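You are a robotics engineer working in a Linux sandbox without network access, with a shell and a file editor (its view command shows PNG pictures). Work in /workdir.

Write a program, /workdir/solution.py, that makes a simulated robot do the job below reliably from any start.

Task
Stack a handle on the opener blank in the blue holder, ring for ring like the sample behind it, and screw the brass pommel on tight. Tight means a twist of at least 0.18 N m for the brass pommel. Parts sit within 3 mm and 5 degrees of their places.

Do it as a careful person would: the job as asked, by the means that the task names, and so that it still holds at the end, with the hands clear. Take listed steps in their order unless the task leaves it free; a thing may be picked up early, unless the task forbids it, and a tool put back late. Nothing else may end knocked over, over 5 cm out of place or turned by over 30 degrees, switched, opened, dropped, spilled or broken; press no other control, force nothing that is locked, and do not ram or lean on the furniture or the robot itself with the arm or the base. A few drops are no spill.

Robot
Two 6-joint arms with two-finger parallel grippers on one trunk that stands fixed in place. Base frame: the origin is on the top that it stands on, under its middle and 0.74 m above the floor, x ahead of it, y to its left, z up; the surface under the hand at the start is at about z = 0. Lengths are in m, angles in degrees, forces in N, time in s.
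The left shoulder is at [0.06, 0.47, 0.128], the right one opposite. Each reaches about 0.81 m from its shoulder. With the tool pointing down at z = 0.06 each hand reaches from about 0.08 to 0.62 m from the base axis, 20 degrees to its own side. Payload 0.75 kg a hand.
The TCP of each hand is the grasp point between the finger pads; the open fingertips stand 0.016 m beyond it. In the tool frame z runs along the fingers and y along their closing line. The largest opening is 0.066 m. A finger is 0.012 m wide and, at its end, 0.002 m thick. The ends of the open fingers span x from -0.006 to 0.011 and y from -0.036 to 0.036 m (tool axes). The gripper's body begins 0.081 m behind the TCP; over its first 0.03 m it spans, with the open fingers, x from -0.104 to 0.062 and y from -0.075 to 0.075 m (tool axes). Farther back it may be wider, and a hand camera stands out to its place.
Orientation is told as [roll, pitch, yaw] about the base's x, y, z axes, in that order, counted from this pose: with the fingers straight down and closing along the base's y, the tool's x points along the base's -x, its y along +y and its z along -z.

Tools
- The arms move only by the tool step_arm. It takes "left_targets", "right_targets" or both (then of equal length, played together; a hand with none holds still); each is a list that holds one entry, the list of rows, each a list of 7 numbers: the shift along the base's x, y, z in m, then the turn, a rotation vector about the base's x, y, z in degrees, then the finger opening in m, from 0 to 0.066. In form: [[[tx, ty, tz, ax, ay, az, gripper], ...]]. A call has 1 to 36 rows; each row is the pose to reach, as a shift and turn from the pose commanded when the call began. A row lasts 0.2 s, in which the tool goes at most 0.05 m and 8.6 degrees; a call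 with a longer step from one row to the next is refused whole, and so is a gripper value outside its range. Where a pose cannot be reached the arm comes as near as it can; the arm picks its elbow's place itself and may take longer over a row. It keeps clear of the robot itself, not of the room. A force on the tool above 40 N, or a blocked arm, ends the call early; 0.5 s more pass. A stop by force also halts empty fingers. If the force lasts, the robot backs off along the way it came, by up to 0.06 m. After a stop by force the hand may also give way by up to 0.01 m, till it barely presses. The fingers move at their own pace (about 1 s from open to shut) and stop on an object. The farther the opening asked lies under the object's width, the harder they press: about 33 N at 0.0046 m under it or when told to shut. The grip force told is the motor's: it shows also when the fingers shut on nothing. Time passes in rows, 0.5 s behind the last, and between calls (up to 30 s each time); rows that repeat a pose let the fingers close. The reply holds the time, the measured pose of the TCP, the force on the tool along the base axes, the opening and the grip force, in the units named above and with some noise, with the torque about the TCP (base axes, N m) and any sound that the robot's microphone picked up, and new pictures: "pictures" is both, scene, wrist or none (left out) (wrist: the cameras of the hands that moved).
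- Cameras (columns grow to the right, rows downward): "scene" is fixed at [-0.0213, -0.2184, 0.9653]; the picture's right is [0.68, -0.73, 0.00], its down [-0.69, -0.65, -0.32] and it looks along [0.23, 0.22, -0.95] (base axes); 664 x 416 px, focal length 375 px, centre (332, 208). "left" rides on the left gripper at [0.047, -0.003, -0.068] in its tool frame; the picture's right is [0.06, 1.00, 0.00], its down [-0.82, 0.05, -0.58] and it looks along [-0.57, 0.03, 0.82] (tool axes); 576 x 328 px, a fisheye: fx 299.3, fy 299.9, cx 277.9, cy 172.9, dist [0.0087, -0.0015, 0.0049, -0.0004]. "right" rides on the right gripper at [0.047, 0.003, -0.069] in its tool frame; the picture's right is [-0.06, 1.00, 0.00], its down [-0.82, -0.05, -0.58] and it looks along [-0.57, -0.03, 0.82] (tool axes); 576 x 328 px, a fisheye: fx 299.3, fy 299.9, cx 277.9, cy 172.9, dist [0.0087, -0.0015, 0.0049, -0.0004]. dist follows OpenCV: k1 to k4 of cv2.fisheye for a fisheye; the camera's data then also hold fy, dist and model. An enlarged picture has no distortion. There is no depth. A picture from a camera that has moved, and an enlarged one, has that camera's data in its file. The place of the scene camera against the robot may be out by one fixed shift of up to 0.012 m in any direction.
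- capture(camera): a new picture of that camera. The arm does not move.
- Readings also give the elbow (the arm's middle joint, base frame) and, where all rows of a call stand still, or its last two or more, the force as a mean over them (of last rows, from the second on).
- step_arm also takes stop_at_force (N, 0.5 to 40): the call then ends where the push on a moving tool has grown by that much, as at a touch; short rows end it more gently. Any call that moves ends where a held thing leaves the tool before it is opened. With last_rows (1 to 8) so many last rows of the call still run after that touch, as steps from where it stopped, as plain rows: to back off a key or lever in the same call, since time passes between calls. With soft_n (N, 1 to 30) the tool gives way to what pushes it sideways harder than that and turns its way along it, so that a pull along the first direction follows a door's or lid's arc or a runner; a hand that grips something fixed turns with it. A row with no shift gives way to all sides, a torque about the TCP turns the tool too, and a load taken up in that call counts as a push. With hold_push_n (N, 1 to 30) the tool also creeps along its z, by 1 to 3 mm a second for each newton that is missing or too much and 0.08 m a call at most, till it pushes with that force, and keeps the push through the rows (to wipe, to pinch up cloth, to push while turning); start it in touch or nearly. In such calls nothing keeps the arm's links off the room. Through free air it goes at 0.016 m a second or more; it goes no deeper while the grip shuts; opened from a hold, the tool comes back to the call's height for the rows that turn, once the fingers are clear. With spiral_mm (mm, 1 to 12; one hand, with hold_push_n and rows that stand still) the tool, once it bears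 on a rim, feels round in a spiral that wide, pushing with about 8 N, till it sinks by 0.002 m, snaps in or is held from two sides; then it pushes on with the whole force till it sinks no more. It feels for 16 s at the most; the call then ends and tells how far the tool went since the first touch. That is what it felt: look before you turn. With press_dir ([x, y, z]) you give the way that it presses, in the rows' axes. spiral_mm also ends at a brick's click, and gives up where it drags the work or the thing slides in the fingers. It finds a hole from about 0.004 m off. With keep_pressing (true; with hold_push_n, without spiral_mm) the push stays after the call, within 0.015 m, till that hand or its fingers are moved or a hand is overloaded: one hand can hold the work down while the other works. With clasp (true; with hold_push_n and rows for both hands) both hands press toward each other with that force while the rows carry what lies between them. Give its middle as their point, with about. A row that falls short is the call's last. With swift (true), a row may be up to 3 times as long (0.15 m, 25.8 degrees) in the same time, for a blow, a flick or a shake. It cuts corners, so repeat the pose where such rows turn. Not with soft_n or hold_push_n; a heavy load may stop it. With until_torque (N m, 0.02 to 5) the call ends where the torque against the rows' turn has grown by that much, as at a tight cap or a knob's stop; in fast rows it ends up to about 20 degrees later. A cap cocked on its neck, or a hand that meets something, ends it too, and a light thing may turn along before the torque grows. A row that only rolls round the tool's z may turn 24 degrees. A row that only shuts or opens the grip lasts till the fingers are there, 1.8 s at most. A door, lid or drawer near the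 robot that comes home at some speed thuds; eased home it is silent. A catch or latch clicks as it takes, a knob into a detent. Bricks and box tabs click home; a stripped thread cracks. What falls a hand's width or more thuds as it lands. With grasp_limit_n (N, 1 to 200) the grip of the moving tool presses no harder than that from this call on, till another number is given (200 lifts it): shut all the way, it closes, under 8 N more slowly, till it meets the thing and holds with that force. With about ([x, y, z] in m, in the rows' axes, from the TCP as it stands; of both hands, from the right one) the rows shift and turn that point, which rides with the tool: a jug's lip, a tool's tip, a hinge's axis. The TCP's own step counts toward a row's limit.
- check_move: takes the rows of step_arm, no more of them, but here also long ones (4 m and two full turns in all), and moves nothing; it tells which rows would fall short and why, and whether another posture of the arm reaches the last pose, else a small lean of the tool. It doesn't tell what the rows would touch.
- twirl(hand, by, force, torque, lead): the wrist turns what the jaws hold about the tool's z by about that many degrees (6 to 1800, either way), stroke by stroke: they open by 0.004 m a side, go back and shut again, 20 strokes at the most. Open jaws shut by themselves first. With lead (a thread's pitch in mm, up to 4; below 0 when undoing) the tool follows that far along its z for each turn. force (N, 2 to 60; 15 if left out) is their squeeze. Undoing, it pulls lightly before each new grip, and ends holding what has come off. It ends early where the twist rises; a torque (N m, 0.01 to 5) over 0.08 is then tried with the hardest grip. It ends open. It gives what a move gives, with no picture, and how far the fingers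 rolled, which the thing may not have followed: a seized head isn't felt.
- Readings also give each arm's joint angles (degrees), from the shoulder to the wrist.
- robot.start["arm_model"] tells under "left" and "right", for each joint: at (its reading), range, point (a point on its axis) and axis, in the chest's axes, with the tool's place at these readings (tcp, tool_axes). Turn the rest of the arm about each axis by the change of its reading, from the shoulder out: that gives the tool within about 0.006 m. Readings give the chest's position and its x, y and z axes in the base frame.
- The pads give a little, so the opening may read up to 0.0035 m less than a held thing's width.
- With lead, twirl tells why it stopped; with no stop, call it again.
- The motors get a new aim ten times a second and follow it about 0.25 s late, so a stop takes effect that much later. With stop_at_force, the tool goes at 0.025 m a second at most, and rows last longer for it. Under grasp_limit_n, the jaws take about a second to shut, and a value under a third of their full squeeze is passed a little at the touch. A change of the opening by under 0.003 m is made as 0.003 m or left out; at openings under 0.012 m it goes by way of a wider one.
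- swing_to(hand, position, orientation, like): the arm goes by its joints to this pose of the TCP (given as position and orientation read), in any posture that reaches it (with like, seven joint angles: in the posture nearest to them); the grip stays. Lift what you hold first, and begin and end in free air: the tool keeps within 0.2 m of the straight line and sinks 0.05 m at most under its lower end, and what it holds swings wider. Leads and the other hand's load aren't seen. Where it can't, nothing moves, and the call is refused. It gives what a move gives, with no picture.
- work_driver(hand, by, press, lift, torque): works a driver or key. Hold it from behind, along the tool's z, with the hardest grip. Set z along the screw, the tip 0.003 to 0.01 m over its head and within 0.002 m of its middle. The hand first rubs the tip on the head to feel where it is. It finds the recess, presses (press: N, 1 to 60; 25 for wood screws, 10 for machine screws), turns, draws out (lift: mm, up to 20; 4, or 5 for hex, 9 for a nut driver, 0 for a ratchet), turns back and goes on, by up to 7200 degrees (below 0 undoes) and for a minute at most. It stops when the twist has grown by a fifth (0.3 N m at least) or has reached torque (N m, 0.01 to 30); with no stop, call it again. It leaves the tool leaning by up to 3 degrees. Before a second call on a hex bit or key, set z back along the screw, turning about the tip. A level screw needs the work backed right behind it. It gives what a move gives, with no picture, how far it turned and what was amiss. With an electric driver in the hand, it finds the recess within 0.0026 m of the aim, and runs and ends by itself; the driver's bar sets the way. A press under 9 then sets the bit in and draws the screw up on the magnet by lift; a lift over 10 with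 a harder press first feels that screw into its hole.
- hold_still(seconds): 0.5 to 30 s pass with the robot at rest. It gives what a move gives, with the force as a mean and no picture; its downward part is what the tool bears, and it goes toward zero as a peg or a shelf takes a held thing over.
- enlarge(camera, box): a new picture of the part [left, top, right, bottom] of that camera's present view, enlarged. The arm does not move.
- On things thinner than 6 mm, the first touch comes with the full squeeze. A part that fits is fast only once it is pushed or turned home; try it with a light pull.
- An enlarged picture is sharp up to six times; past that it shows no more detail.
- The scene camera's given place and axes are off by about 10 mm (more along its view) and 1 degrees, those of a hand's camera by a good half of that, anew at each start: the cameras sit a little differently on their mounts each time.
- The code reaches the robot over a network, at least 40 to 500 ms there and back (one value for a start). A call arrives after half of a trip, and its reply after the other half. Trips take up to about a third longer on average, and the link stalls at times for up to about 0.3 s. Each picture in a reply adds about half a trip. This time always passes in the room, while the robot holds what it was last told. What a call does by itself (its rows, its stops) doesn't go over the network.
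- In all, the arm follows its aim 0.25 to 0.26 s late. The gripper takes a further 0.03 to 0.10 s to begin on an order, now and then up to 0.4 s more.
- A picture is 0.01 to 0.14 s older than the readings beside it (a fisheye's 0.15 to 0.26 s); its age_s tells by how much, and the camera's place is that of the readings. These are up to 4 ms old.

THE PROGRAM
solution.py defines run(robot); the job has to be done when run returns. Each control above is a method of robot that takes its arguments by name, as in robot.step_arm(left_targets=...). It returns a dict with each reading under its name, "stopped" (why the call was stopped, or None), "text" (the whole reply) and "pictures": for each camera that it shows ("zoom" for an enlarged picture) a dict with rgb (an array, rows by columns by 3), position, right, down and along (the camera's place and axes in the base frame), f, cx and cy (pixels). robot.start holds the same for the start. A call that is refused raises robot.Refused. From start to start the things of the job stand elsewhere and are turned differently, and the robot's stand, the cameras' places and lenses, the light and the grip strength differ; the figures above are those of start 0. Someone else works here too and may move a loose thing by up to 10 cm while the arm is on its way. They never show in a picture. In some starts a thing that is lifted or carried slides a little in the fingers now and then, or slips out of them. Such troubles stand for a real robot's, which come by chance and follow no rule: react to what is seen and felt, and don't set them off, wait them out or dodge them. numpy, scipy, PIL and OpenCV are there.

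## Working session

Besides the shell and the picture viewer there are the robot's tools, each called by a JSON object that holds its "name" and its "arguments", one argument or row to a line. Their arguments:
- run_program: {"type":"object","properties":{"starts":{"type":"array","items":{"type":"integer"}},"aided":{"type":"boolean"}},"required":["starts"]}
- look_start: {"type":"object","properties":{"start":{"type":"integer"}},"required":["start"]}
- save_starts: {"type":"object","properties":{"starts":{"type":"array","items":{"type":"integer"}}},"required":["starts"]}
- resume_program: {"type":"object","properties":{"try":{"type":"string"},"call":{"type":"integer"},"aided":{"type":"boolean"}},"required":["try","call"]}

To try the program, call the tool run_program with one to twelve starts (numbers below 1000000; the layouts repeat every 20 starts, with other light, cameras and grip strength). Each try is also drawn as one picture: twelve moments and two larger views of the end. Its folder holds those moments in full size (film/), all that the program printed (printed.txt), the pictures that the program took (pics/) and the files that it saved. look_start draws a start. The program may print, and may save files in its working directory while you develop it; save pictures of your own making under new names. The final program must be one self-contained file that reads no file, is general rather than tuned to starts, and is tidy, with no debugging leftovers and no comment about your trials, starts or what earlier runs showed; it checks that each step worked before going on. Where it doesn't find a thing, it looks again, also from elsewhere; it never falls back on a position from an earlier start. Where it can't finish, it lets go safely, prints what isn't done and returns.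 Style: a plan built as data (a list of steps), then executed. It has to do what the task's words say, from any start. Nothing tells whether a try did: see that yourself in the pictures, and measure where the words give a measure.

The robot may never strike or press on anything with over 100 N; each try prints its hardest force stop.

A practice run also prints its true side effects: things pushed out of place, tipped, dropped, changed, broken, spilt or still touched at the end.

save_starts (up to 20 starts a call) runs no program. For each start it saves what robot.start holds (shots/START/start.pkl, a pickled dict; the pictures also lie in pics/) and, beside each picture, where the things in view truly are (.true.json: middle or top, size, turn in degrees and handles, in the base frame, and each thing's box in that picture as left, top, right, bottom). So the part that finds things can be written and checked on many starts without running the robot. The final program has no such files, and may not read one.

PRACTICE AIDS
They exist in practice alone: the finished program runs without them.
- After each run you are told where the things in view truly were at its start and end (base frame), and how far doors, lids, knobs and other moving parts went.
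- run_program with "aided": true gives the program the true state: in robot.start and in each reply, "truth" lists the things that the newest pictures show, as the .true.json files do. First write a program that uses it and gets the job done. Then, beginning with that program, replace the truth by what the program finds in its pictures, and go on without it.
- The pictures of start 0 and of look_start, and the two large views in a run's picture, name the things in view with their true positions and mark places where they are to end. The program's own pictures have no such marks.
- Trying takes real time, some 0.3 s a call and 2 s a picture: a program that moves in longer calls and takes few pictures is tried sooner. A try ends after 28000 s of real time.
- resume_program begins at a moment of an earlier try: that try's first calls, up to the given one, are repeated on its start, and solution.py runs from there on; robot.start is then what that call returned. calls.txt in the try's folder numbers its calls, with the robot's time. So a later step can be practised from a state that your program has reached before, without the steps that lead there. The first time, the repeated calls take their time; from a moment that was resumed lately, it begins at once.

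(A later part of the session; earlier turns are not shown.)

```bash
cd /workdir; md5sum solution.py tmp/final_v14.py; wc -l src/*.py; ls dev; ls runs | tail -20
```

```text
800c07d04b0c2ff895c5aa2f9cbc1234  solution.py
800c07d04b0c2ff895c5aa2f9cbc1234  tmp/final_v14.py
    17 src/p0_head.py
   128 src/p1_geometry.py
   182 src/p2_view.py
    59 src/p3_kin.py
   179 src/p4_things.py
    62 src/p5_find.py
   266 src/p6_arm.py
   406 src/p7_bench.py
   313 src/p8_survey.py
   315 src/p9_hands.py
   381 src/pa_build.py
  2308 total
base0.py
build.sh
c1.py
c2.py
c3.py
cal1.py
cal2.py
collect.py
core1.py
core2.py
d1.py
d10.py
d11.py
d12.py
d13.py
d14.py
d15.py
d16.py
d17.py
d18.py
d19.py
d2.py
d20.py
d21.py
d22.py
d23.py
d24.py
d25.py
d26.py
d27.py
d28.py
d29.py
d3.py
d30.py
d31.py
d32.py
d33.py
d34.py
d4.py
d5.py
d6.py
d7.py
d8.py
d9.py
dropper.py
droptest.py
dry.py
ds.py
ds1.py
ds2.py
ds3.py
ds4.py
ds5.py
dv.py
e.py
ed.py
f1.py
f2.py
f3.py
fake.py
fr1.py
fr2.py
g3.py
g4.py
g5.py
g6.py
geo1.py
geo2.py
hyb.py
id1.py
id2.py
id3.py
id4.py
insp.py
k1.py
k2.py
k3.py
k4.py
kin.py
lg.py
m1.py
mont.py
none.py
pm1.py
pm2.py
pm3.py
pt.py
pv.py
q1.py
r1.py
r2.py
r3.py
r4.py
r5.py
r6.py
rec.py
rec_drop.py
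rh.py
ri.py
rl.py
rl2.py
rn.py
rn2.py
rp.py
rs.py
rt.py
ss1.py
ss2.py
ss3.py
ss4.py
ss5.py
t1.py
t2.py
t3.py
t4.py
t5.py
t6.py
tc.py
tp1.py
tp2.py
tp3.py
tp4.py
tq.py
tr.py
tw.py
vb.py
vis1.py
vis2.py
w1.py
w2.py
w3.py
w4.py
wrong.py
037_start72
037_start73
037_start74
037_start76
037_start77
037_start78
037_start79
038_start67
039_start100
039_start101
039_start102
039_start103
039_start104
039_start105
039_start106
039_start107
039_start108
039_start109
039_start110
039_start111
```

```bash
cd /workdir; cat src/p4*.py; cat dev/d34.py
```

```text
# ---------------------------------------------------------------- what the things look like

RADIUS = 0.013
POMMEL, SLEEVE = "brass pommel", "maple sleeve"
HEIGHT = {
    "brass ferrule": 0.011, "black spacer": 0.005, "white spacer": 0.005, "red spacer": 0.005,
    "blue spacer": 0.005, "green spacer": 0.005, "yellow spacer": 0.005, "copper ring": 0.005,
    "leather washer": 0.009, SLEEVE: 0.020, POMMEL: 0.018,
}
METALS = ("brass ferrule", "copper ring", POMMEL)

BOARD_HALF, BOARD_TOP, PEDESTAL_TOP = 0.087, 0.009, 0.017
PEGS = np.array([(x, y, PEDESTAL_TOP) for x, y in product((-0.058, 0, 0.058), repeat=2)])
SHOULDER_TOP, ROD_TOP = 0.076, 0.1915

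# A tone is a hue in degrees, a saturation and a log brightness against the table's.
# Each surface has a range of each: glare makes it paler and brighter.
ANY_HUE = (-60, 300)
SURFACES = {
    "table": ((80, 150), (0.11, 0.3), (-0.4, 0.25)),
    "wood": ((27, 37), (0.2, 0.45), (0.4, 0.8)),
    "holder": ((203, 213), (0.35, 0.65), (-0.3, 0.4)),
    "brass": ((35, 42), (0.5, 0.95), (0.1, 0.65)),
    "pale": (ANY_HUE, (0, 0.13), (0.05, 1)),
    "grey": (ANY_HUE, (0, 0.1), (-0.8, -0.1)),
    "dark": (ANY_HUE, (0, 0.3), (-3, -1.05)),
}
FACES = {
    "brass ferrule": ((35, 40), (0.1, 0.92), (0.33, 0.8)),
    "black spacer": (ANY_HUE, (0, 0.25), (-1.1, -0.15)),
    "white spacer": (ANY_HUE, (0, 0.12), (0.58, 0.9)),
    "red spacer": ((3, 10), (0.42, 0.95), (0.48, 0.8)),
    "blue spacer": ((211, 218), (0.35, 0.85), (0.35, 0.62)),
    "green spacer": ((112, 130), (0.24, 0.6), (0.28, 0.5)),
    "yellow spacer": ((38, 42), (0.45, 0.8), (0.62, 0.9)),
    "copper ring": ((19, 25), (0.12, 0.85), (0.4, 0.86)),
    "leather washer": ((19, 24), (0.5, 0.76), (-0.1, 0.3)),
    SLEEVE: ((30, 35), (0.2, 0.4), (0.52, 0.8)),
    POMMEL: ((35, 41), (0.45, 0.87), (0.25, 0.68)),
}
FLANKS = {
    "brass ferrule": ((34, 49), (0.8, 1), (-0.3, 0.6)),
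    "black spacer": (ANY_HUE, (0, 0.62), (-2, -0.6)),
    "white spacer": (ANY_HUE, (0, 0.32), (0.15, 0.9)),
    "red spacer": ((4, 13), (0.75, 1), (-0.35, 0.65)),
    "blue spacer": ((209, 227), (0.3, 0.95), (-0.6, 0.45)),
    "green spacer": ((82, 130), (0.48, 0.85), (-0.8, 0.4)),
    "yellow spacer": ((38, 44), (0.62, 0.9), (0.4, 0.85)),
    "copper ring": ((21, 28), (0.62, 0.92), (0.15, 0.62)),
    "leather washer": ((21, 26), (0.64, 0.84), (-1.1, 0)),
    SLEEVE: ((32, 38), (0.38, 0.78), (-0.45, 0.8)),
    POMMEL: ((35, 59), (0.55, 1), (-0.8, 0.6)),
}
POMMEL_BASE = ((33, 42), (0.05, 0.95), (0.1, 0.85))
ANY_SIDE = {kind: [(min(face[0], flank[0]), max(face[1], flank[1])) for face, flank in zip(FACES[kind], FLANKS[kind])]
            for kind in HEIGHT}
# Tones that give a part away from afar, and those of the table, the holder and the wood in light or shade.
PATCHES = {**ANY_SIDE, "white spacer": (ANY_HUE, (0, 0.14), (0.45, 0.9)), "brass ferrule": ANY_SIDE[POMMEL],
           "copper ring": ((19, 27), (0.5, 0.92), (0.25, 0.86))}
GROUNDS = (((60, 160), (0.11, 0.5), (-1.3, 0.25)), ((195, 211), (0.3, 0.8), (-2, 0.4)),
           ((27, 38), (0.2, 0.62), (-0.7, 0.8)))
# The usual colours of the table and of the flanks in a finished handle, where the metals mirror the table.
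TABLE_COLOUR = np.array([82, 100, 79])
STACKED_COLOURS = {
    "brass ferrule": (105, 78, 8), "black spacer": (27, 25, 22), "white spacer": (200, 197, 188),
    "red spacer": (167, 20, 3), "blue spacer": (12, 80, 145), "green spacer": (45, 120, 42),
    "yellow spacer": (220, 160, 12), "copper ring": (113, 60, 13), "leather washer": (87, 46, 19),
    SLEEVE: (188, 154, 103), POMMEL: (129, 96, 18),
}


def tone_of(rgb, level):
    hsv = cv2.cvtColor(np.float32(rgb).reshape(-1, 1, 3) + 4, cv2.COLOR_RGB2HSV).reshape(np.shape(rgb))
    return np.stack([(hsv[..., 0] + 60) % 360 - 60, hsv[..., 1], np.log(hsv[..., 2].clip(1)) - level], -1)


def outside(values, low, high):
    return np.abs(values - np.clip(values, low, high))


def misfit(tones, ranges):
    """How far these tones lie outside a surface's ranges; the hue of a pale tone says little."""
    hue, saturation, brightness = (outside(tones[..., k], *ranges[k]) for k in range(3))
    hue = np.radians(np.minimum(hue, 70)) * tones[..., 1]
    return (hue / 0.03) ** 2 + (saturation / 0.05) ** 2 + (brightness / 0.1) ** 2


def table_pixels(view):
    """Colours from a wide picture that belong to the table top."""
    colours = view.image[::3, ::3]
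    tones = tone_of(colours, 0)
    green = (np.abs(tones[..., 0] - 130) < 50) & (tones[..., 1] > 0.08)
    return colours[green if green.any() else ~green]


def table_level(view):
    """Log brightness of the table top in a wide picture."""
    return float(np.median(tone_of(table_pixels(view), 0)[:, 2]))


def part_outline(kind):
    half, rim = HEIGHT[kind] / 2, RADIUS - 0.00004
    if kind == POMMEL:
        dome = [(0.0129, 0.001), (0.0125, 0.003), (0.0117, 0.0047), (0.0098, 0.0066), (0.007, 0.008), (0.0035, 0.0088)]
        profile, creases = [(0.003, 0.001 - half), (0.0038, -half), (0.0128, -half), *dome, (0, half)], (1, 2)
    else:
        upper = [(rim, half - 0.0005), (rim - 0.0005, half), (0.0043, half), (0.0033, half - 0.001)]
        profile = [(0.0033, 0), *[(r, -z) for r, z in upper[::-1]], *upper, (0.0033, 0)]
        creases = (2, 3, 4, 5, 6, 7)

    def outline(eye):
        points, tangents = turned_outline(profile, eye, 0.001, creases)
        keep = (np.hypot(*points.T[:2]) > 0.006) | (points[:, 2] * np.sign(eye[2]) > 0)
        return points[keep], tangents[keep]
    return outline


def tip_outline(bare):
    """The rod's threaded end, of which this length stands out of the stack."""
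    profile = [(0, -0.03), (0.00285, -0.03), (0.00285, -0.0106), (0.003, -0.0104), (0.003, -0.0015), (0.002, 0), (0, 0)]

    def outline(eye):
        points, tangents = turned_outline(profile, eye, 0.0005, creases=(2, 5), count=40)
        keep = points[:, 2] > -min(0.022, bare - 0.001)
        return points[keep], tangents[keep]
    return outline


def board_outline(eye):
    return box_outline((-BOARD_HALF, -BOARD_HALF, 0), (BOARD_HALF, BOARD_HALF, BOARD_TOP), eye, 0.003)


def holder_outline(eye):
    return join([box_outline((-0.03, -0.05, 0), (0.03, 0.05, 0.008), eye, 0.002),
                 box_outline((-0.015, -0.031, 0.008), (0.015, 0.031, 0.03), eye, 0.002)])


def sample_outline(eye):
    label = [(-0.0356, -0.05, 0.003), (-0.0356, 0.05, 0.003), (-0.0284, 0.05, 0.03), (-0.0284, -0.05, 0.03)]
    return join([*(segment(label[k - 1], label[k], 0.003) for k in range(4)),
                 box_outline((0.0305, -0.04, 0.008), (0.0335, 0.04, 0.223), eye, 0.004),
                 turned_outline([(0, SHOULDER_TOP), (RADIUS, SHOULDER_TOP), (RADIUS, 0.19)], eye, 0.002)])


def lattice(xs, ys, zs):
    return np.array(list(product(xs, ys, zs)), float)


def rim(half_x, half_y, z):
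    steps = (-0.8, -0.4, 0, 0.4, 0.8)
    return np.vstack([lattice((-half_x, half_x), np.multiply(steps, half_y), [z]),
                      lattice(np.multiply(steps, half_x), (-half_y, half_y), [z])])


@dataclass(frozen=True)
class Fixture:
    """A large thing: its edges, and groups of points with the surfaces that may show there."""
    name: str
    outline: object
    symmetry_deg: int
    pattern: tuple
    least_score: float


BOARD = Fixture("board", board_outline, 90, (
    (rim(0.08, 0.08, BOARD_TOP), ("wood",)),
    (lattice((-0.029, 0.029), (-0.029, 0.029), [BOARD_TOP]), ("wood",)),
    (rim(0.098, 0.098, BOARD_TOP), ("table", "holder", "pale"))), 0.42)
HOLDER = Fixture("holder", holder_outline, 180, (
    (rim(0.024, 0.044, 0.008), ("holder",)),
    (rim(0.039, 0.059, 0.008), ("table", "wood", "pale"))), 0.45)
SAMPLE = Fixture("sample", sample_outline, 360, (
    (lattice([-0.032], (-0.044, -0.038, 0.038, 0.044), [0.016]), ("pale",)),
    (lattice((-0.005, 0.008), (-0.042, -0.036, 0.036, 0.042), [0.008]), ("dark",)),
    (lattice([0.03], (-0.032, -0.024, 0.024, 0.032), (0.1, 0.15, 0.21)), ("pale", "grey")),
    (lattice([0.03], (-0.05, 0.05), (0.1, 0.15, 0.21)), ("table", "wood", "dark")),
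    (lattice((-0.005, 0.005), (-0.005, 0.005), [0.19]), ("brass", "wood"))), 0.3)

from dv import *
def V(run,n):
    f=glob.glob(f'../runs/{run}/pics/{n:03d}_zoom.json')[0]; d=json.load(open(f)); d['rgb']=cv2.imread(f[:-4]+'png')[...,::-1].copy(); return View(d)
run='039_start102'
if __name__=='__main__':
  print([(n,round(table_level(V(run,n)),2)) for n in (7,9,12,16,18,21,24,26)])
  level=table_level(V(run,21))
  for n in (118,120,139,141,314,316,318,365,367,414,417,466,564,567):
    v=V(run,n); c=np.array([.106,-.281,.0215]) if n>120 else np.array([.22,-.163,.0215])
    k='leather washer'; ol=part_outline(k)
    fit=best_of(v.fits_near(ol,(c,np.eye(3)),[.01,.01,.01,.05,.05,.001],0.02,(0,.006,-.006,.012,-.012)))
    eye=place(invert(fit.pose),v.pose[0]); wall=np.vstack([circle(RADIUS,s*.009) for s in (-.2,0,.2)])
    print(n,'s%.2f'%fit.support,mm(fit.pose[0]),'face',face_tone(v,level,fit.pose,.0045).round(2),'flank',tone_at(v,level,fit.pose,wall[wall[:,:2]@unit(eye[:2])>.7*RADIUS]).round(2),{kk[:6]:round(float(colour_doubt(v,level,kk,fit.pose)),1) for kk in (k,'copper ring','red spacer')})
```

```bash
cd /workdir; cat src/p7*.py
```

```text
# ---------------------------------------------------------------- what stands on the table

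UPRIGHT_SPREAD, FREE_SPREAD = [0.01, 0.01, 0.004, 0.01, 0.01, 0.001], [0.01] * 3 + [0.2] * 3
# The robot's mast leans back: how far ahead it reaches, up to which height.
MAST_STEPS = ((0.025, 0.19), (-0.005, 0.26), (-0.03, 1))


@dataclass(eq=False)
class Part:
    """A ring or the pommel: its middle and axis, how badly each kind would explain it, and whether it has moved."""
    kind: str
    pose: tuple
    doubt: dict = field(default_factory=dict)
    strayed: bool = False

    @property
    def axis(self):
        return self.pose[1][:, 2]

    @property
    def level(self):
        return (self.axis[2] if self.kind == POMMEL else abs(self.axis[2])) > 0.995

    @property
    def half_height(self):
        upright = abs(self.axis[2])
        return HEIGHT[self.kind] / 2 * upright + RADIUS * np.sqrt(max(0, 1 - upright ** 2))

    @property
    def top(self):
        return self.pose[0][2] + self.half_height


def block(pose, half_x, half_y, top, rounding=0.0, forward=0.0):
    """An obstacle that stands on the table: a box with rounded corners."""
    x, y, _ = place(pose, [forward, 0, 0])
    return x, y, np.radians(heading(pose[1][:, 0])), half_x - rounding, half_y - rounding, rounding, top


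def post(point, radius, top):
    return block(standing(*point[:2]), radius, radius, top, radius)


def corners(pose, half_x, half_y, top, forward=0.0):
    return place(pose, lattice((forward - half_x, forward + half_x), (-half_y, half_y), (0, top)))


class Bench:
    """All that is known of the things on the table."""

    def __init__(self, shoulders):
        self.shoulders = shoulders
        self.boards, self.parts, self.stacked = [], [], []
        self.holder = self.sample = None
        self.sample_doubt = 0.04

    @property
    def tip(self):
        return self.holder[0] + ROD_TOP * UP

    @property
    def stack_top(self):
        return SHOULDER_TOP + sum(HEIGHT[kind] for kind in self.stacked)

    @property
    def stock(self):
        return [*self.stacked, *(part.kind for part in self.parts)]

    def parts_of(self, kind):
        return [part for part in self.parts if part.kind == kind]

    def note(self, part):
        """Add a part that was seen, together with what earlier looks at that place showed."""
        for known in [known for known in self.parts if norm((known.pose[0] - part.pose[0])[:2]) < 0.022]:
            self.parts.remove(known)
            least = min(known.doubt.values())
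            part.doubt = {kind: doubt + 0.7 * min(known.doubt[kind] - least, 12) for kind, doubt in part.doubt.items()}
        part.kind = min(part.doubt, key=part.doubt.get)
        self.parts.append(part)

    def supports(self, point, within):
        """Heights at which a part may rest whose place is this point, give or take so much."""
        heights = set()
        for board in self.boards:
            local = place(invert(board), point)
            inside = BOARD_HALF - np.abs(local[:2]).max()
            from_peg = np.linalg.norm((PEGS - local)[:, :2], axis=1).min()
            if from_peg < 0.007 + within:
                heights.add(PEDESTAL_TOP)
            if inside > -within and from_peg > 0.015 - within:
                heights.add(BOARD_TOP)
            if inside > within:
                return sorted(heights)
        return sorted(heights | {0.0})

    def on_board(self, point):
        return 0.0 not in self.supports(point, 0.002)

    def resting_height(self, kind, centre):
        """The height nearest this one at which the middle of a level part may be."""
        heights = np.array(self.supports(centre, 0.006)) + HEIGHT[kind] / 2
        return heights[np.abs(heights - centre[2]).argmin()]

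    def obstacles(self, without=None):
        solids = [block(ORIGIN, 5, 5, 0), post(ORIGIN[0], 0.05, 0.11)]
        solids += [block(ORIGIN, 0.15, 0.028, top, 0.028, front - 0.15) for front, top in MAST_STEPS]
        for shoulder in self.shoulders:
            foot = standing(*shoulder[:2])
            solids += [block(foot, 0.16, 0.105, 0.03, 0.06, -0.055), post(shoulder, 0.075, 0.16)]
        for board in self.boards:
            solids.append(block(board, BOARD_HALF, BOARD_HALF, BOARD_TOP))
            solids += [post(peg, 0.007, 0.021) for peg in place(board, PEGS)
                       if without is None or norm((peg - without.pose[0])[:2]) > 0.004]
        if self.holder is not None:
            solids += [block(self.holder, 0.03, 0.05, 0.01), block(self.holder, 0.015, 0.031, 0.03),
                       block(self.holder, 0.006, 0.022, 0.066), post(self.tip, RADIUS + 0.001, self.stack_top),
                       post(self.tip, 0.004, ROD_TOP)]
        if self.sample is not None:
            doubt = self.sample_doubt
            solids += [block(self.sample, 0.037, 0.05, 0.032), post(self.sample[0], 0.022 + doubt, 0.203),
                       block(self.sample, 0.004 + doubt, 0.04 + doubt, 0.225, doubt, forward=0.032),
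                       block(self.sample, 1, 2, 2, forward=1.27)]
        for part in self.parts:
            if part is not without:
                solids.append(post(part.pose[0], RADIUS if part.level else 0.016, part.top))
        return np.array(solids)

    def cover(self, view, farthest=9.0):
        """Mark what the tall things within this depth hide in a picture."""
        boxes = [corners(ORIGIN, 0.045, 0.045, 0.06),
                 *(corners(standing(*shoulder[:2]), 0.1, 0.1, 0.04) for shoulder in self.shoulders)]
        if self.holder is not None:
            boxes.append(corners(self.holder, 0.016, 0.018, self.stack_top + 0.003))
        if self.sample is not None:
            boxes += [corners(self.sample, 0.036, 0.05, 0.03), corners(self.sample, 0.024, 0.04, 0.225, 0.01)]
        for box in boxes:
            view.cover(box, 2, farthest)


def clearance(body, obstacles):
    """The least distance between each set of balls and the obstacles."""
    centres, radii = body
    least = np.full(len(centres), 0.1)
    low, high = centres.min((0, 1)), centres.max((0, 1))
    for x, y, yaw, half_x, half_y, rounding, top in obstacles:
        span = np.hypot(half_x, half_y) + rounding + 0.08
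        if top < low[2] - 0.08 or outside(np.array([x, y]), low[:2], high[:2]).max() > span:
            continue
        dx, dy = centres[..., 0] - x, centres[..., 1] - y
        along = np.abs(dx * np.cos(yaw) + dy * np.sin(yaw)) - half_x
        across = np.abs(dy * np.cos(yaw) - dx * np.sin(yaw)) - half_y
        distance = beyond(beyond(along, across) - rounding, centres[..., 2] - top) - radii
        least = np.minimum(least, distance.min(1))
    return least


def beyond(a, b):
    """Signed distance from a corner, given the signed distances from its two faces."""
    return np.hypot(np.maximum(a, 0), np.maximum(b, 0)) + np.minimum(np.maximum(a, b), 0)


class Overhead:
    """A picture laid out flat round a point, a millimetre to the cell."""
    OFFSETS = np.stack(np.meshgrid(*[np.arange(-22, 23)] * 2, indexing="ij"), -1).astype(np.float32)
    DISTANCE = np.linalg.norm(OFFSETS, axis=2)

    def __init__(self, view, level, point, within):
        self.grid, self.z = Grid(np.array([point[:2] - within, point[:2] + within]), 0.001), point[2]
        pixels = self.grid.pixels(view, self.z)
        self.image = view.sample(pixels, cv2.GaussianBlur(view.image, (0, 0), max(0.3, 0.0004 * view.scale(point))))
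        self.shown, self.tones = view.shows(pixels), tone_of(self.image, level)

    def mean(self, image, low, high):
        """At each cell, an image's mean between these distances from it."""
        band = np.float32((self.DISTANCE > low) & (self.DISTANCE < high))
        return cv2.filter2D(np.float32(image), -1, band / band.sum(), borderType=cv2.BORDER_CONSTANT)

    def roundness(self):
        grain = edge_grain(self.image, 0.9) * self.shown[..., None]
        band = np.exp(-0.5 * (self.DISTANCE - 12.7) ** 2)
        stamp = doubled(unit(self.OFFSETS[..., ::-1])) * band[..., None] / band.sum()
        return sum(cv2.filter2D(grain[..., k], -1, stamp[..., k], borderType=cv2.BORDER_CONSTANT) for k in (0, 1))

    def peaks(self, score, least):
        spots = []
        while score.max() > least:
            i, j = np.unravel_index(score.argmax(), score.shape)
            spots.append(self.grid.point((i, j), self.z))
            cv2.circle(score, (int(j), int(i)), 21, 0, -1)
        return spots

    def spot_parts(self):
        """Places that show something round and of the colour of a part's face."""
        table, wood = (misfit(self.tones, SURFACES[name]) for name in ("table", "wood"))
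        colour = 0
        for kind in HEIGHT:
            ground = np.minimum(9, table if kind == SLEEVE else np.minimum(table, wood + 1))
            member = self.shown * (0.5 + 0.5 * np.tanh((ground - misfit(self.tones, FACES[kind])) / 2))
            apart = 1 - 0.55 * self.mean(member + ~self.shown, 16, 22)
            if kind == SLEEVE:
                apart = 0.25 + 0.75 * self.mean(self.shown & (table < wood), 16, 22)
            colour = np.maximum(colour, self.mean(member, 4.5, 10.5) * apart)
        return self.peaks(colour + self.roundness(), 0.85)

    def spot_colour(self, kind):
        """Places that show a patch of this kind's colour and of about its size, the likeliest first."""
        grounds = GROUNDS[:-1] if kind == SLEEVE else GROUNDS
        ground = np.min([misfit(self.tones, ranges) for ranges in grounds], axis=0)
        member = self.shown & (misfit(self.tones, PATCHES[kind]) < np.minimum(4, ground - 0.5))
        return self.peaks(self.mean(member, -1, 11) - 2 * self.mean(member, 17, 22), 0.2)


def tone_at(view, level, pose, points):
    """The middling tone of those of these points of a body that the picture shows."""
    pixels = view.project(place(pose, points))
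    shown = view.shows(pixels)
    return tone_of(np.median(view.sample(pixels)[shown if shown.any() else ~shown], axis=0), level)


def face_tone(view, level, pose, z):
    return tone_at(view, level, pose, np.vstack([circle(radius, z) for radius in (0.0065, 0.0085, 0.0105)]))


def lit_misfit(view, point, tone, ranges):
    """The misfit of a tone seen at a point; a hand close by may shade it, which darkens and deepens it."""
    shadows = (0, 0.3, 0.6) if view.is_close_to(point) else (0,)
    return min(misfit(tone + [0, -0.3 * shadow, shadow], ranges) + 7 * shadow for shadow in shadows)


def colour_doubt(view, level, kind, pose):
    """How unlike this kind's the face, the hole and the flank of a part at this pose look."""
    height, eye = HEIGHT[kind], place(invert(pose), view.pose[0])
    domed = kind == POMMEL and eye[2] > 0
    top = np.sign(eye[2]) * height * (0.35 if domed else 0.5)
    face = face_tone(view, level, pose, top)
    if kind == POMMEL and unit(eye)[2] < -0.5:
        return 2 + min(misfit(face, POMMEL_BASE), 25)
    hole = min(tone_at(view, level, pose, circle(radius, top))[2] for radius in (0.0015, 0.0022, 0.0028, 0.0034))
    shade = (-0.25, 9) if domed else (-9, -0.8) if height > 0.01 else (-9, 9 if "black" in kind else -0.25)
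    wall = np.vstack([circle(RADIUS, share * height) for share in (-0.2, 0, 0.2)])
    flank = tone_at(view, level, pose, wall[wall[:, :2] @ unit(eye[:2]) > 0.7 * RADIUS])
    slant, scale = abs(unit(eye)[2]), view.scale(pose[0])
    faces, flanks = (FACES[kind], FLANKS[kind]) if abs(pose[1][2, 2]) > 0.95 else [ANY_SIDE[kind]] * 2
    of_face = min(lit_misfit(view, pose[0], face, faces), 25) + min((outside(hole - face[2], *shade) / 0.1) ** 2, 9)
    of_flank = min(lit_misfit(view, pose[0], flank, flanks), 16)
    return min(1, 2 * slant) * of_face + min(1, np.sqrt(1 - slant ** 2) * height * scale / 4) ** 2 * of_flank


def on_sight(view, point, z):
    """The point at height z that lies in line with this one in the picture."""
    sight = point - view.pose[0]
    return view.pose[0] + sight * (z - view.pose[0][2]) / sight[2]


def edges_of(kind, view):
    """The view in which a part of this kind stands out best."""
    return view.yellowness if kind == POMMEL else view


def fit_doubt(view, level, kind, fit):
    return colour_doubt(view, level, kind, fit.pose) + 30 * (0.82 - fit.support) + 30 * (fit.seen < 0.6)


def identify(view, level, spot, bench):
    """Fit each likely kind of part, standing level on what is there, to a spot; return the best, or None."""
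    face = face_tone(view, level, (spot, np.eye(3)), 0)
    unlike = {kind: lit_misfit(view, spot, face, FACES[kind]) for kind in HEIGHT}
    fits, doubt = {}, dict.fromkeys(HEIGHT, 40.0)
    for kind in sorted(HEIGHT, key=unlike.get)[:5]:
        edges, outline, height = edges_of(kind, view), part_outline(kind), HEIGHT[kind]
        starts = []
        for support in (0.0, BOARD_TOP, PEDESTAL_TOP):
            middle = on_sight(view, spot, support + height - (0.007 if kind == POMMEL else 0)) * [1, 1, 0]
            if support in bench.supports(middle, 0.016 if view.is_close_to(spot) else 0.008):
                starts.append(edges.align(outline, (middle + (support + height / 2) * UP, np.eye(3)), 0.005))
        if starts and unlike[kind] < 25:
            pose = max(starts, key=lambda start: start[1])[0]
            fits[kind] = edges.fit(outline, pose, [0.01, 0.01, 0.003, 0.02, 0.02, 0.001])
            afloat = outside(fits[kind].pose[0][2] - pose[0][2], -0.005, 0.005)
            doubt[kind] = fit_doubt(view, level, kind, fits[kind]) + min(6, 1500 * afloat)
    kind = min(doubt, key=doubt.get)
    return Part(kind, (fits[kind].pose[0], np.eye(3)), doubt) if doubt[kind] < 13 else None


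def upturned(view, kind, centre):
    """The fit of a pommel that stands on its dome near this place, or None."""
    if kind != POMMEL:
        return None
    fit = best_of(view.yellowness.fits_near(part_outline(kind), (centre, TOOL_DOWN), UPRIGHT_SPREAD, 0.008))
    return fit if fit.support > 0.6 else None


def is_borne_out(view, kind, fit):
    """Whether the edges bear a part's fit out; seen edge-on, a ring would half suit any straight edge."""
    if kind == POMMEL:
        return fit.support > 0.55 and fit.weaker_half > 0.38
    edge_on = abs(unit(place(invert(fit.pose), view.pose[0]))[2]) < 0.2
    return fit.support > 0.62 and fit.weaker_half > (0.62 if edge_on else 0.38)


def find_any_way_up(view, level, kind, centre, within):
    """A part of this kind near this place, however it lies, or None; it lies level unless its edges say otherwise."""
    edges, outline = edges_of(kind, view), part_outline(kind)
    cones = [(0, 1), (21, 8), (43, 10), (66, 12), (90, 16)] + [(115, 12), (145, 8), (180, 1)] * (kind == POMMEL)
    starts = [edges.align(outline, (centre, turn(UP * 2 * np.pi * k / count) @ turn([0, np.radians(tilt), 0])), within)
              for tilt, count in cones for k in range(count)]
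    fits = [edges.fit(outline, pose, FREE_SPREAD) for pose, _ in sorted(starts, key=lambda start: -start[1])[:6]]
    fit = min(fits, key=lambda fit: fit_doubt(view, level, kind, fit) + 10 * (not is_borne_out(view, kind, fit)))
    axis = fit.pose[1][:, 2]
    axis = axis if kind == POMMEL or axis[2] > 0 else -axis
    over = upturned(view, kind, fit.pose[0])
    flat = over or best_of(edges.fits_near(outline, (fit.pose[0], np.eye(3)), UPRIGHT_SPREAD, 0.004))
    up = -UP if over else UP
    if flat.support > fit.support - 0.09 or degrees_between(axis, up) < 7 or over and axis[2] > 0:
        fit, axis = flat, up
    doubt = fit_doubt(view, level, kind, fit)
    if doubt > 20 or not is_borne_out(view, kind, fit):
        return None
    return Part(kind, (fit.pose[0], swing(UP, axis)), {**dict.fromkeys(HEIGHT, 40.0), kind: doubt})


def find_stray(view, level, kind, point, *others):
    """A part of this kind, however it lies, at a patch of its colour near a point or at another place; or None."""
    spots = [spot for spot in Overhead(view, level, point, 0.055).spot_colour(kind) if norm(spot - point) < 0.03]
    parts = (find_any_way_up(view, level, kind, start, 0.008) for start in (*spots[:2], *others))
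    return min(filter(None, parts), key=lambda part: part.doubt[kind], default=None)


def confirm_level(view, part):
    """The pose of a part that a close picture shows lying level, or None."""
    edges, outline = edges_of(part.kind, view), part_outline(part.kind)
    fit = best_of(edges.fits_near(outline, part.pose, UPRIGHT_SPREAD, 0.003, (0.005, -0.005)))
    free = edges.fit(outline, fit.pose, FREE_SPREAD)
    enough = 0.7 if part.kind == POMMEL else 0.55
    if fit.support < enough or degrees_between(free.pose[1][:, 2], UP) > 7 or upturned(view, part.kind, fit.pose[0]):
        return None
    return fit.pose[0], np.eye(3)


def has_face_of(view, level, kind, pose, rivals=(), leeway=0):
    """Whether the top of a part at this pose has this kind's colour, shaded or not, rather than a rival kind's."""
    face = face_tone(view, level, pose, HEIGHT[kind] * (0.35 if kind == POMMEL else 0.5))
    return (min(misfit(face + [0, 0, shadow], FACES[kind]) for shadow in (0, 0.25, 0.5)) < 30
            and all(misfit(face, FACES[kind]) <= misfit(face, FACES[rival]) + leeway for rival in rivals))


def tops_stack(view, level, kind, bench, drift=0):
    """Whether the picture shows one more ring, of this kind, lying on the stack.

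    The lower a thin ring seems to lie, the more clearly its colour has to tell it from the ring below.
    """
    middle = bench.holder[0] + drift + (bench.stack_top + HEIGHT[kind] / 2) * UP
    fit = best_of(view.fits_near(part_outline(kind), (middle, np.eye(3)), UPRIGHT_SPREAD, 0.008))
    miss = fit.pose[0] - middle
    below = bench.stacked[-1:] if HEIGHT[kind] < 0.006 else ()
    return (fit.support > 0.62 and norm(miss[:2]) < 0.008 and abs(miss[2]) < 0.0045
            and has_face_of(view, level, kind, fit.pose, below, 2000 * (miss[2] + 0.002)))


def unrolled(view, pose, heights):
    """The front of an upright handle, laid out flat: a row of colours for each of these heights."""
    eye = place(invert(pose), view.pose[0])
    angle, z = np.meshgrid(np.arctan2(eye[1], eye[0]) + np.linspace(-0.8, 0.8, 25), heights)
    return view.sample(view.project(place(pose, np.stack([RADIUS * np.cos(angle), RADIUS * np.sin(angle), z], -1))))


def unlikeness(colours, kind):
    """How unlike the flank of this kind of part each of these colours is."""
    tones, usual = tone_of(colours + 25, 0), tone_of(np.add(STACKED_COLOURS[kind], 25), 0)
    hue, saturation, brightness = (tones - usual).T
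    hue = 2 * np.sin(np.radians(hue) / 2) * np.sqrt(tones[:, 1] * usual[1])
    gloss = 0.55 if kind in METALS else 0.25
    return np.log1p((hue / 0.07) ** 2 + (saturation / 0.14) ** 2 + (brightness / gloss) ** 2)


def readings_of(front, heights):
    """The likely ways to read a handle's front by its colours and seams: doubts, and kinds from the bottom up."""
    unlike = {kind: unlikeness(np.median(front, axis=1), kind) for kind in HEIGHT}
    change = np.median(np.linalg.norm(np.gradient(np.log(front + 15), axis=0), axis=2), axis=1)
    seamless = 15 * np.clip(1.25 - cv2.dilate(change, np.ones(3)).ravel() / 0.06, 0, 1)
    broken = np.clip(change / 0.05 - 1, 0, 2)
    begun = [{(): ((z - SHOULDER_TOP - 0.001) / 0.0012) ** 2} if z < SHOULDER_TOP + 0.005 else {} for z in heights]
    for row, z in enumerate(heights):
        for kinds, (kind, height) in product(sorted(begun[row], key=begun[row].get)[:2], HEIGHT.items()):
            rows, read = round(height / (heights[1] - heights[0])), (*kinds, kind)
            doubt = begun[row][kinds] + seamless[row] * bool(kinds)
            if kind == POMMEL and abs(z - ROD_TOP + 0.008) < 0.0055:
                yield doubt + 20 * unlike[kind][row + 3:row + 20].mean() + broken[row + 4:row + 16].sum(), read
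            elif kind != POMMEL and row + rows + 1 < len(heights):
                doubt += rows * unlike[kind][row + 2:row + rows - 3].mean() + broken[row + 4:row + rows - 4].sum()
                for slip in (-1, 0, 1):
                    ends = begun[row + rows + slip]
                    ends[read] = min(ends.get(read, np.inf), doubt + 3 * abs(slip))


def read_handle(view, pose, stock):
    """The kinds of a finished handle's parts from the bottom up, most likely from this stock; None in doubt."""
    heights = np.arange(SHOULDER_TOP - 0.004, ROD_TOP + 0.012, 0.0005)
    gains = TABLE_COLOUR / np.median(table_pixels(view), axis=0).clip(1)
    front = unrolled(view, pose, heights) * gains ** 0.7 * gains[1] ** 0.3
    readings = sorted((doubt + 5 * sum((Counter(kinds) - Counter(stock)).values()), kinds)
                      for light in (0.8, 1, 1.25, 1.55) for doubt, kinds in readings_of(light * front, heights))
    doubt, kinds = readings[0]
    rival = next(other for other, read in readings if read != kinds)
    return kinds if doubt < min(230, rival - 4) else None
```

```bash
cd /workdir; cat src/p8*.py
```

```text
# ---------------------------------------------------------------- looking round

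@dataclass
class Sighting:
    """A fixture's pose in a hand camera's frame, with the weight of its six coordinates."""
    arm: Arm
    q: np.ndarray
    fixture: Fixture
    relative: tuple
    weight: np.ndarray


class Survey:
    """Moves the arms clear of what is known, looks, and keeps the bench and the arms' errors up to date."""

    def __init__(self, robot):
        self.robot = robot
        self.arms = [Arm(robot, side) for side in ("left", "right")]
        self.bench = Bench([arm.told.shoulder for arm in self.arms])
        self.scene_level = table_level(View(robot.start["pictures"]["scene"]))
        self.sightings = []
        self.last_seen = {}
        self.vain_searches = self.detours = 0
        self.errors = np.zeros((2, len(Arm.ERROR_SPREAD)))

    def ways(self, arm, goal):
        """The joint angles at the bends of plain ways to a goal: the short ones first, then those that swerve."""
        heights = (0, 0.08, 0.14, 0.2, 0.255, 0.29) if self.sightings else (0.3,)
        ends = [np.unique([arm.lifted(q, height) for height in heights], axis=0) for q in (arm.q, goal)]
        for swerve in (0, 0.25, 0.5):
            ways = [np.array([arm.q, first, (first + last) / 2, last, goal]) for first, last in product(*ends)]
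            for bends in ways:
                bends[2, 0] -= swerve * np.sign(bends[2, 0])
            yield from sorted(ways, key=lambda bends: len(arm.along(bends)))

    def route(self, arm, goal):
        """The bends of a way that clears everything: the first plain one that does, or else the best, bent further."""
        obstacles, gap = self.bench.obstacles(), max(arm.gap, arm.opening)

        def lack(bends):
            rows = np.vstack([arm.q, arm.along(bends)])
            fine = np.vstack([arm.q, *(np.linspace(a, b, 4)[1:] for a, b in zip(rows, rows[1:]))])
            room = clearance(arm.body(fine, gap, arm.load), obstacles)
            gone = np.r_[0, np.cumsum(np.linalg.norm(np.diff(arm.linkage.forward(fine)[0], axis=0), axis=1))]
            wanted = np.minimum(room[0] + 0.15 * gone, room[-1] + 0.15 * (gone[-1] - gone)).clip(max=0.025)
            return (wanted - room).max()

        tried, random = [], np.random.default_rng(self.detours)
        for bends in self.ways(arm, goal):
            tried.append((lack(bends), bends))
            if tried[-1][0] < 0.002:
                return bends
        least, best = min(tried, key=lambda pair: pair[0])
        self.detours += 1
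        for _ in range(400):
            if least < 0.005:
                break
            bends, k = best.copy(), random.integers(1, 4)
            bends[k] = random.normal(bends[k], random.uniform(0.05, 0.35)).clip(*COMFORT.T)
            least, best = min((least, best), (lack(bends), bends), key=lambda pair: pair[0])
        if least > 0.015:
            raise Setback(f"the {arm.side} arm has no free way")
        return best

    def travel(self, arm, goal, opening=None, hold=1):
        """Take an arm to these joint angles, with the other one out of its way."""
        for other in self.arms:
            if other is not arm and goal is not arm.home:
                self.park(other)
        arm.opening = arm.opening if opening is None else opening
        arm.play(arm.along(self.route(arm, goal)), hold)
        if np.abs(arm.q - goal).max() > np.radians(12):
            raise Setback(f"the {arm.side} arm fell short of its goal")

    def park(self, arm):
        if not arm.parked:
            self.travel(arm, arm.home, hold=0)

    def viewpoint(self, arm, point, distance, yaws, tilts=(0, -10, 10, 20, 30)):
        """Joint angles that show a point above the open fingertips, or None."""
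        obstacles = self.bench.obstacles()
        sight = arm.mount[0] + distance * arm.mount[1] @ unit(np.array([0, -0.17, 1]))
        for yaw, tilt in product(yaws, tilts):
            axes = attitude(yaw, tilt)
            q = arm.linkage.inverse((point - axes @ sight, axes))
            if arm.can_take(q) and clearance(arm.body(q, WIDE_OPEN), obstacles)[0] > 0.035:
                return q
        return None

    def nearest_arms(self, point):
        return sorted(self.arms, key=lambda arm: norm(point - arm.told.shoulder))

    def overlook(self, arm, point, distance=0.38, turned=0, half_width=160):
        """A wide picture of a point from above, or None where the arm can't show it."""
        yaws = arm.bearing(point) + turned + np.array([0, 20, -20, 45, -45])
        q = self.viewpoint(arm, point, distance, yaws)
        if q is None:
            return None
        self.travel(arm, q, WIDE_OPEN, hold=2)
        return arm.look(point, half_width)

    def overlook_with_any(self, point, *way):
        """The nearest arm that can show a point from above and its picture, or None twice."""
        views = ((arm, self.overlook(arm, point, *way)) for arm in self.nearest_arms(point))
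        return next((pair for pair in views if pair[1] is not None), (None, None))

    def scene(self):
        for arm in self.arms:
            self.park(arm)
        return View(self.robot.capture(camera="scene")["pictures"]["scene"])

    def sight(self, arm, view, fixture, near):
        """Find a fixture in a hand's picture, and from it the arm's errors and the picture's pose; or None."""
        poses = find_fixture(view, arm.level, fixture, near=near)
        if not poses:
            return None
        sight = unit(poses[0][0] - view.pose[0])
        starts = [view.align(fixture.outline, nudged(poses[0], np.r_[depth * sight, 0, 0, yaw]), 0.012)
                  for depth, yaw in product((-0.016, -0.008, 0, 0.008, 0.016), (-0.05, 0, 0.05))]
        fit = best_of(view.fit(fixture.outline, pose, [0.01] * 3 + [0.04] * 3)
                      for pose, _ in sorted(starts, key=lambda start: -start[1])[:3])
        if fit.support < 0.35 or fit.seen < 0.5:
            return None
        lever = np.eye(6)
        lever[:3, 3:] = np.cross(np.eye(3), fit.pose[0] - view.pose[0]).T
        spread = (np.linalg.inv(0.1 * fit.information + np.eye(6))
                  + lever @ np.diag(np.square([0.0007] * 3 + [0.002] * 3)) @ lever.T)
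        if fixture is not HOLDER:
            spread += np.diag([1, 1, 0, 0, 0, 1])
        relative = compose(invert(view.pose), fit.pose)
        self.sightings.append(Sighting(arm, arm.q, fixture, relative, np.linalg.cholesky(np.linalg.inv(spread)).T))
        self.calibrate()
        position, axes = compose(arm.camera, relative)
        pose = standing(*position[:2], np.radians(heading(axes[:, 0])))
        view.pose = compose(pose, invert(relative))
        return pose

    def calibrate(self):
        """Choose the arms' errors so that all fixtures stand level on the table and the holder in one place."""
        def residuals(flat):
            errors = flat.reshape(self.errors.shape)
            models = {arm: arm.with_errors(own * Arm.ERROR_SPREAD) for arm, own in zip(self.arms, errors)}
            poses = [compose(compose(models[s.arm][0].forward(s.q), models[s.arm][1]), s.relative)
                     for s in self.sightings]
            holders = [pose for pose, s in zip(poses, self.sightings) if s.fixture is HOLDER]
            rows = [flat]
            for pose, s in zip(poses, self.sightings):
                same = holders if s.fixture is HOLDER else [pose]
                x, y, _ = np.mean([other[0] for other in same], axis=0)
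                facing = sum(other[1][:, 0] * np.sign(other[1][:, 0] @ pose[1][:, 0]) for other in same)
                rows.append(s.weight @ difference(pose, standing(x, y, np.radians(heading(facing)))))
            return np.concatenate(rows)

        solution = least_squares(residuals, self.errors.ravel(), loss="soft_l1", f_scale=2.5, max_nfev=8, ftol=1e-3)
        self.errors = solution.x.reshape(self.errors.shape)
        for arm, own in zip(self.arms, self.errors):
            arm.linkage, arm.mount = arm.with_errors(own * Arm.ERROR_SPREAD)

    def sweep(self, first):
        """Wide pictures from either hand: of these points, then of the whole table."""
        others = [np.array([x, y, 0]) for x, y in product((0.25, 0.42, 0.1), (0, 0.22, -0.22))]
        views = (self.overlook_with_any(point, 0.42) for point in [*first, *others])
        return ((arm, view) for arm, view in views if view is not None)

    def seat_cameras(self):
        for arm in self.arms:
            if not arm.seat_camera(View(self.robot.start["pictures"][arm.side])):
                inward = arm.home + [0.4 * np.sign(-arm.told.shoulder[1]), 0, 0, 0, 0, 0]
                self.travel(arm, arm.lifted(inward, 0.3), WIDE_OPEN, hold=2)
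                if not arm.seat_camera(View(self.robot.capture(camera=arm.side)["pictures"][arm.side])):
                    raise Setback(f"the {arm.side} camera doesn't show its fingers")
            arm.anchor()

    def find_fixtures(self):
        """Place the boards, the holder and the sample roughly."""
        bench, samples = self.bench, []

        def search(view, level):
            for pose in find_fixture(view, level, BOARD, 2):
                if len(bench.boards) < 2 and all(norm(pose[0] - board[0]) > 0.15 for board in bench.boards):
                    bench.boards.append(pose)
            bench.holder = bench.holder or next(iter(find_fixture(view, level, HOLDER)), None)
            if bench.sample is None:
                samples.extend(find_fixture(view, level, SAMPLE, 3))
                behind = (pose for pose in samples if bench.holder and place(invert(pose), bench.holder[0])[0] < -0.08)
                bench.sample = next(behind, None)
            return len(bench.boards) == 2 and bench.holder is not None and bench.sample is not None

        if search(self.scene(), self.scene_level):
            return
        between = [np.mean([board[0] for board in bench.boards], axis=0)] if bench.boards else []
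        if not any(search(view, arm.level) for arm, view in self.sweep(between)):
            raise Setback("the boards, the holder and the sample aren't all to be seen")

    def find_anew(self, fixture, supposed):
        """The pose of a fixture that isn't seen where it is supposed to be, if the hands find it elsewhere."""
        taken = [board[0] for board in self.bench.boards if fixture is BOARD and board is not supposed]
        poses = (pose for arm, view in self.sweep([supposed[0]]) for pose in find_fixture(view, arm.level, fixture, 2))
        return next((pose for pose in poses if all(norm(pose[0] - other) > 0.15 for other in taken)), supposed)

    def note_parts(self, arm, view, point):
        """Bring the list of the parts that lie level up to date with a hand's picture; return it laid out flat."""
        bench, within = self.bench, 0.2
        bench.cover(view)
        earlier, overhead = list(bench.parts), Overhead(view, arm.level, np.r_[point[:2], 0.021], within)
        for spot in overhead.spot_parts():
            part = identify(view, arm.level, spot, bench)
            if part is not None:
                part.pose = on_sight(view, part.pose[0], bench.resting_height(part.kind, part.pose[0])), part.pose[1]
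                bench.note(part)
        for part in [part for part in earlier if part in bench.parts]:
            round_it = view.project(part.pose[0] + lattice((-0.018, 0.018), (-0.018, 0.018), [0]))
            well_shown = 0.11 if part.doubt[part.kind] < 8 else within - 0.015
            if view.shows(round_it).all() and norm((part.pose[0] - point)[:2]) < well_shown:
                bench.parts.remove(part)
        return overhead

    def look_round(self, point, distance, turned, kind):
        """Look anew at what is round a point; return the spots that have a kind's colour."""
        bench = self.bench
        arm, view = self.overlook_with_any(point, distance, turned)
        if view is None:
            return []
        for index, board in enumerate(bench.boards):
            if norm(board[0] - point) < 0.12:
                bench.boards[index] = self.sight(arm, view, BOARD, board) or board
        spots = [on_sight(view, spot, 0.01 + BOARD_TOP * bench.on_board(spot))
                 for spot in self.note_parts(arm, view, point).spot_colour(kind)]
        return [spot for spot in spots if norm(spot - point) < 0.17 and not (kind == SLEEVE and bench.on_board(spot))]

    def look_closer(self, spot, kind):
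        """See whether a part of this kind lies at a spot, whichever way up, and if so note it."""
        arm, view = self.overlook_with_any(spot, 0.17, 0, 80)
        if view is not None:
            self.bench.cover(view)
            part = find_stray(view, arm.level, kind, spot)
            if part is not None and part.doubt[kind] < 12:
                self.bench.parts = [other for other in self.bench.parts if norm(other.pose[0] - part.pose[0]) > 0.01]
                self.bench.parts.append(part)

    def search(self, kind, thorough):
        """Look for one more part of a kind: round where one last was, if known, and if thorough all over the table."""
        bench = self.bench
        centre = self.last_seen.get(kind, bench.holder[0]) * [1, 1, 0]
        looks = [(centre, 0.3, -30), (centre, 0.4, 40), (centre, 0.4, -80)]
        if thorough:
            boards = [(board[0], 0.35, 0) for board in bench.boards]
            places = lattice((0.08, 0.26, 0.44), (-0.3, -0.1, 0.1, 0.3), [0])
            looks = looks + boards if kind in self.last_seen or kind == SLEEVE else boards + looks
            looks += [(point, 0.38, 0) for point in sorted(places, key=lambda point: norm(point - centre))]
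        self.last_seen.pop(kind, None)
        known = [part.pose[0] for part in bench.parts_of(kind)]
        checked = [] if self.vain_searches else [part.pose[0] for part in bench.parts]

        def among(point, points, within):
            return any(norm((point - other)[:2]) < within for other in points)

        def found():
            for part in bench.parts_of(kind):
                part.strayed = not among(part.pose[0], known, 0.022)
            return any(part.strayed for part in bench.parts_of(kind))

        for look in looks:
            for spot in [spot for spot in self.look_round(*look, kind) if not among(spot, checked, 0.014)][:3]:
                if not found():
                    checked.append(spot)
                    self.look_closer(spot, kind)
            if found():
                return

    def survey_board(self, index, arm, distance, turned):
        board = self.bench.boards[index]
        view = self.overlook(arm, board[0], distance, turned)
        pose = view and self.sight(arm, view, BOARD, board)
        if pose is None:
            return False
        self.bench.boards[index], arm.level = pose, table_level(view)
        self.note_parts(arm, view, pose[0])
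        return True

    def survey_holder(self, arm, turned):
        bench = self.bench
        view = self.overlook(arm, bench.holder[0], 0.38, turned, 70)
        pose = view and self.sight(arm, view, HOLDER, bench.holder)
        if pose is None:
            return False
        bench.holder = pose
        return True

    def survey_with(self, side):
        """Show an arm its board from two sides, and the holder."""
        bench, arm = self.bench, next(arm for arm in self.arms if arm.side == side)
        index = int(np.argmin([norm(board[0] - arm.told.shoulder) for board in bench.boards]))
        if not any(self.survey_board(index, arm, *way) for way in ((0.38, -35), (0.42, 0), (0.38, 60))):
            bench.boards[index] = self.find_anew(BOARD, bench.boards[index])
            raise Setback(f"the {side} hand's camera doesn't find its board")
        if not any(self.survey_holder(arm, turned) for turned in (0, 50, -50)):
            bench.holder = self.find_anew(HOLDER, bench.holder)
            raise Setback(f"the {side} hand's camera doesn't find the holder")
        if not any(self.survey_board(index, arm, *way) for way in ((0.29, 35), (0.35, 35), (0.38, -60), (0.33, 0))):
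            raise Setback(f"the {side} hand's camera doesn't find its board from a second side")

    def face(self, foot, yaw_for, distance=0.26):
        """An arm and its picture of the upright handle at this place, or None twice."""
        middle = foot + 0.125 * UP
        for arm in self.nearest_arms(middle):
            q = self.viewpoint(arm, middle, distance, yaw_for(arm) + np.array([0, 15, -15, 30, -30]), (30, 20, 10))
            if q is not None:
                self.travel(arm, q, WIDE_OPEN, hold=2)
                return arm, arm.look(middle, 145)
        return None, None
```

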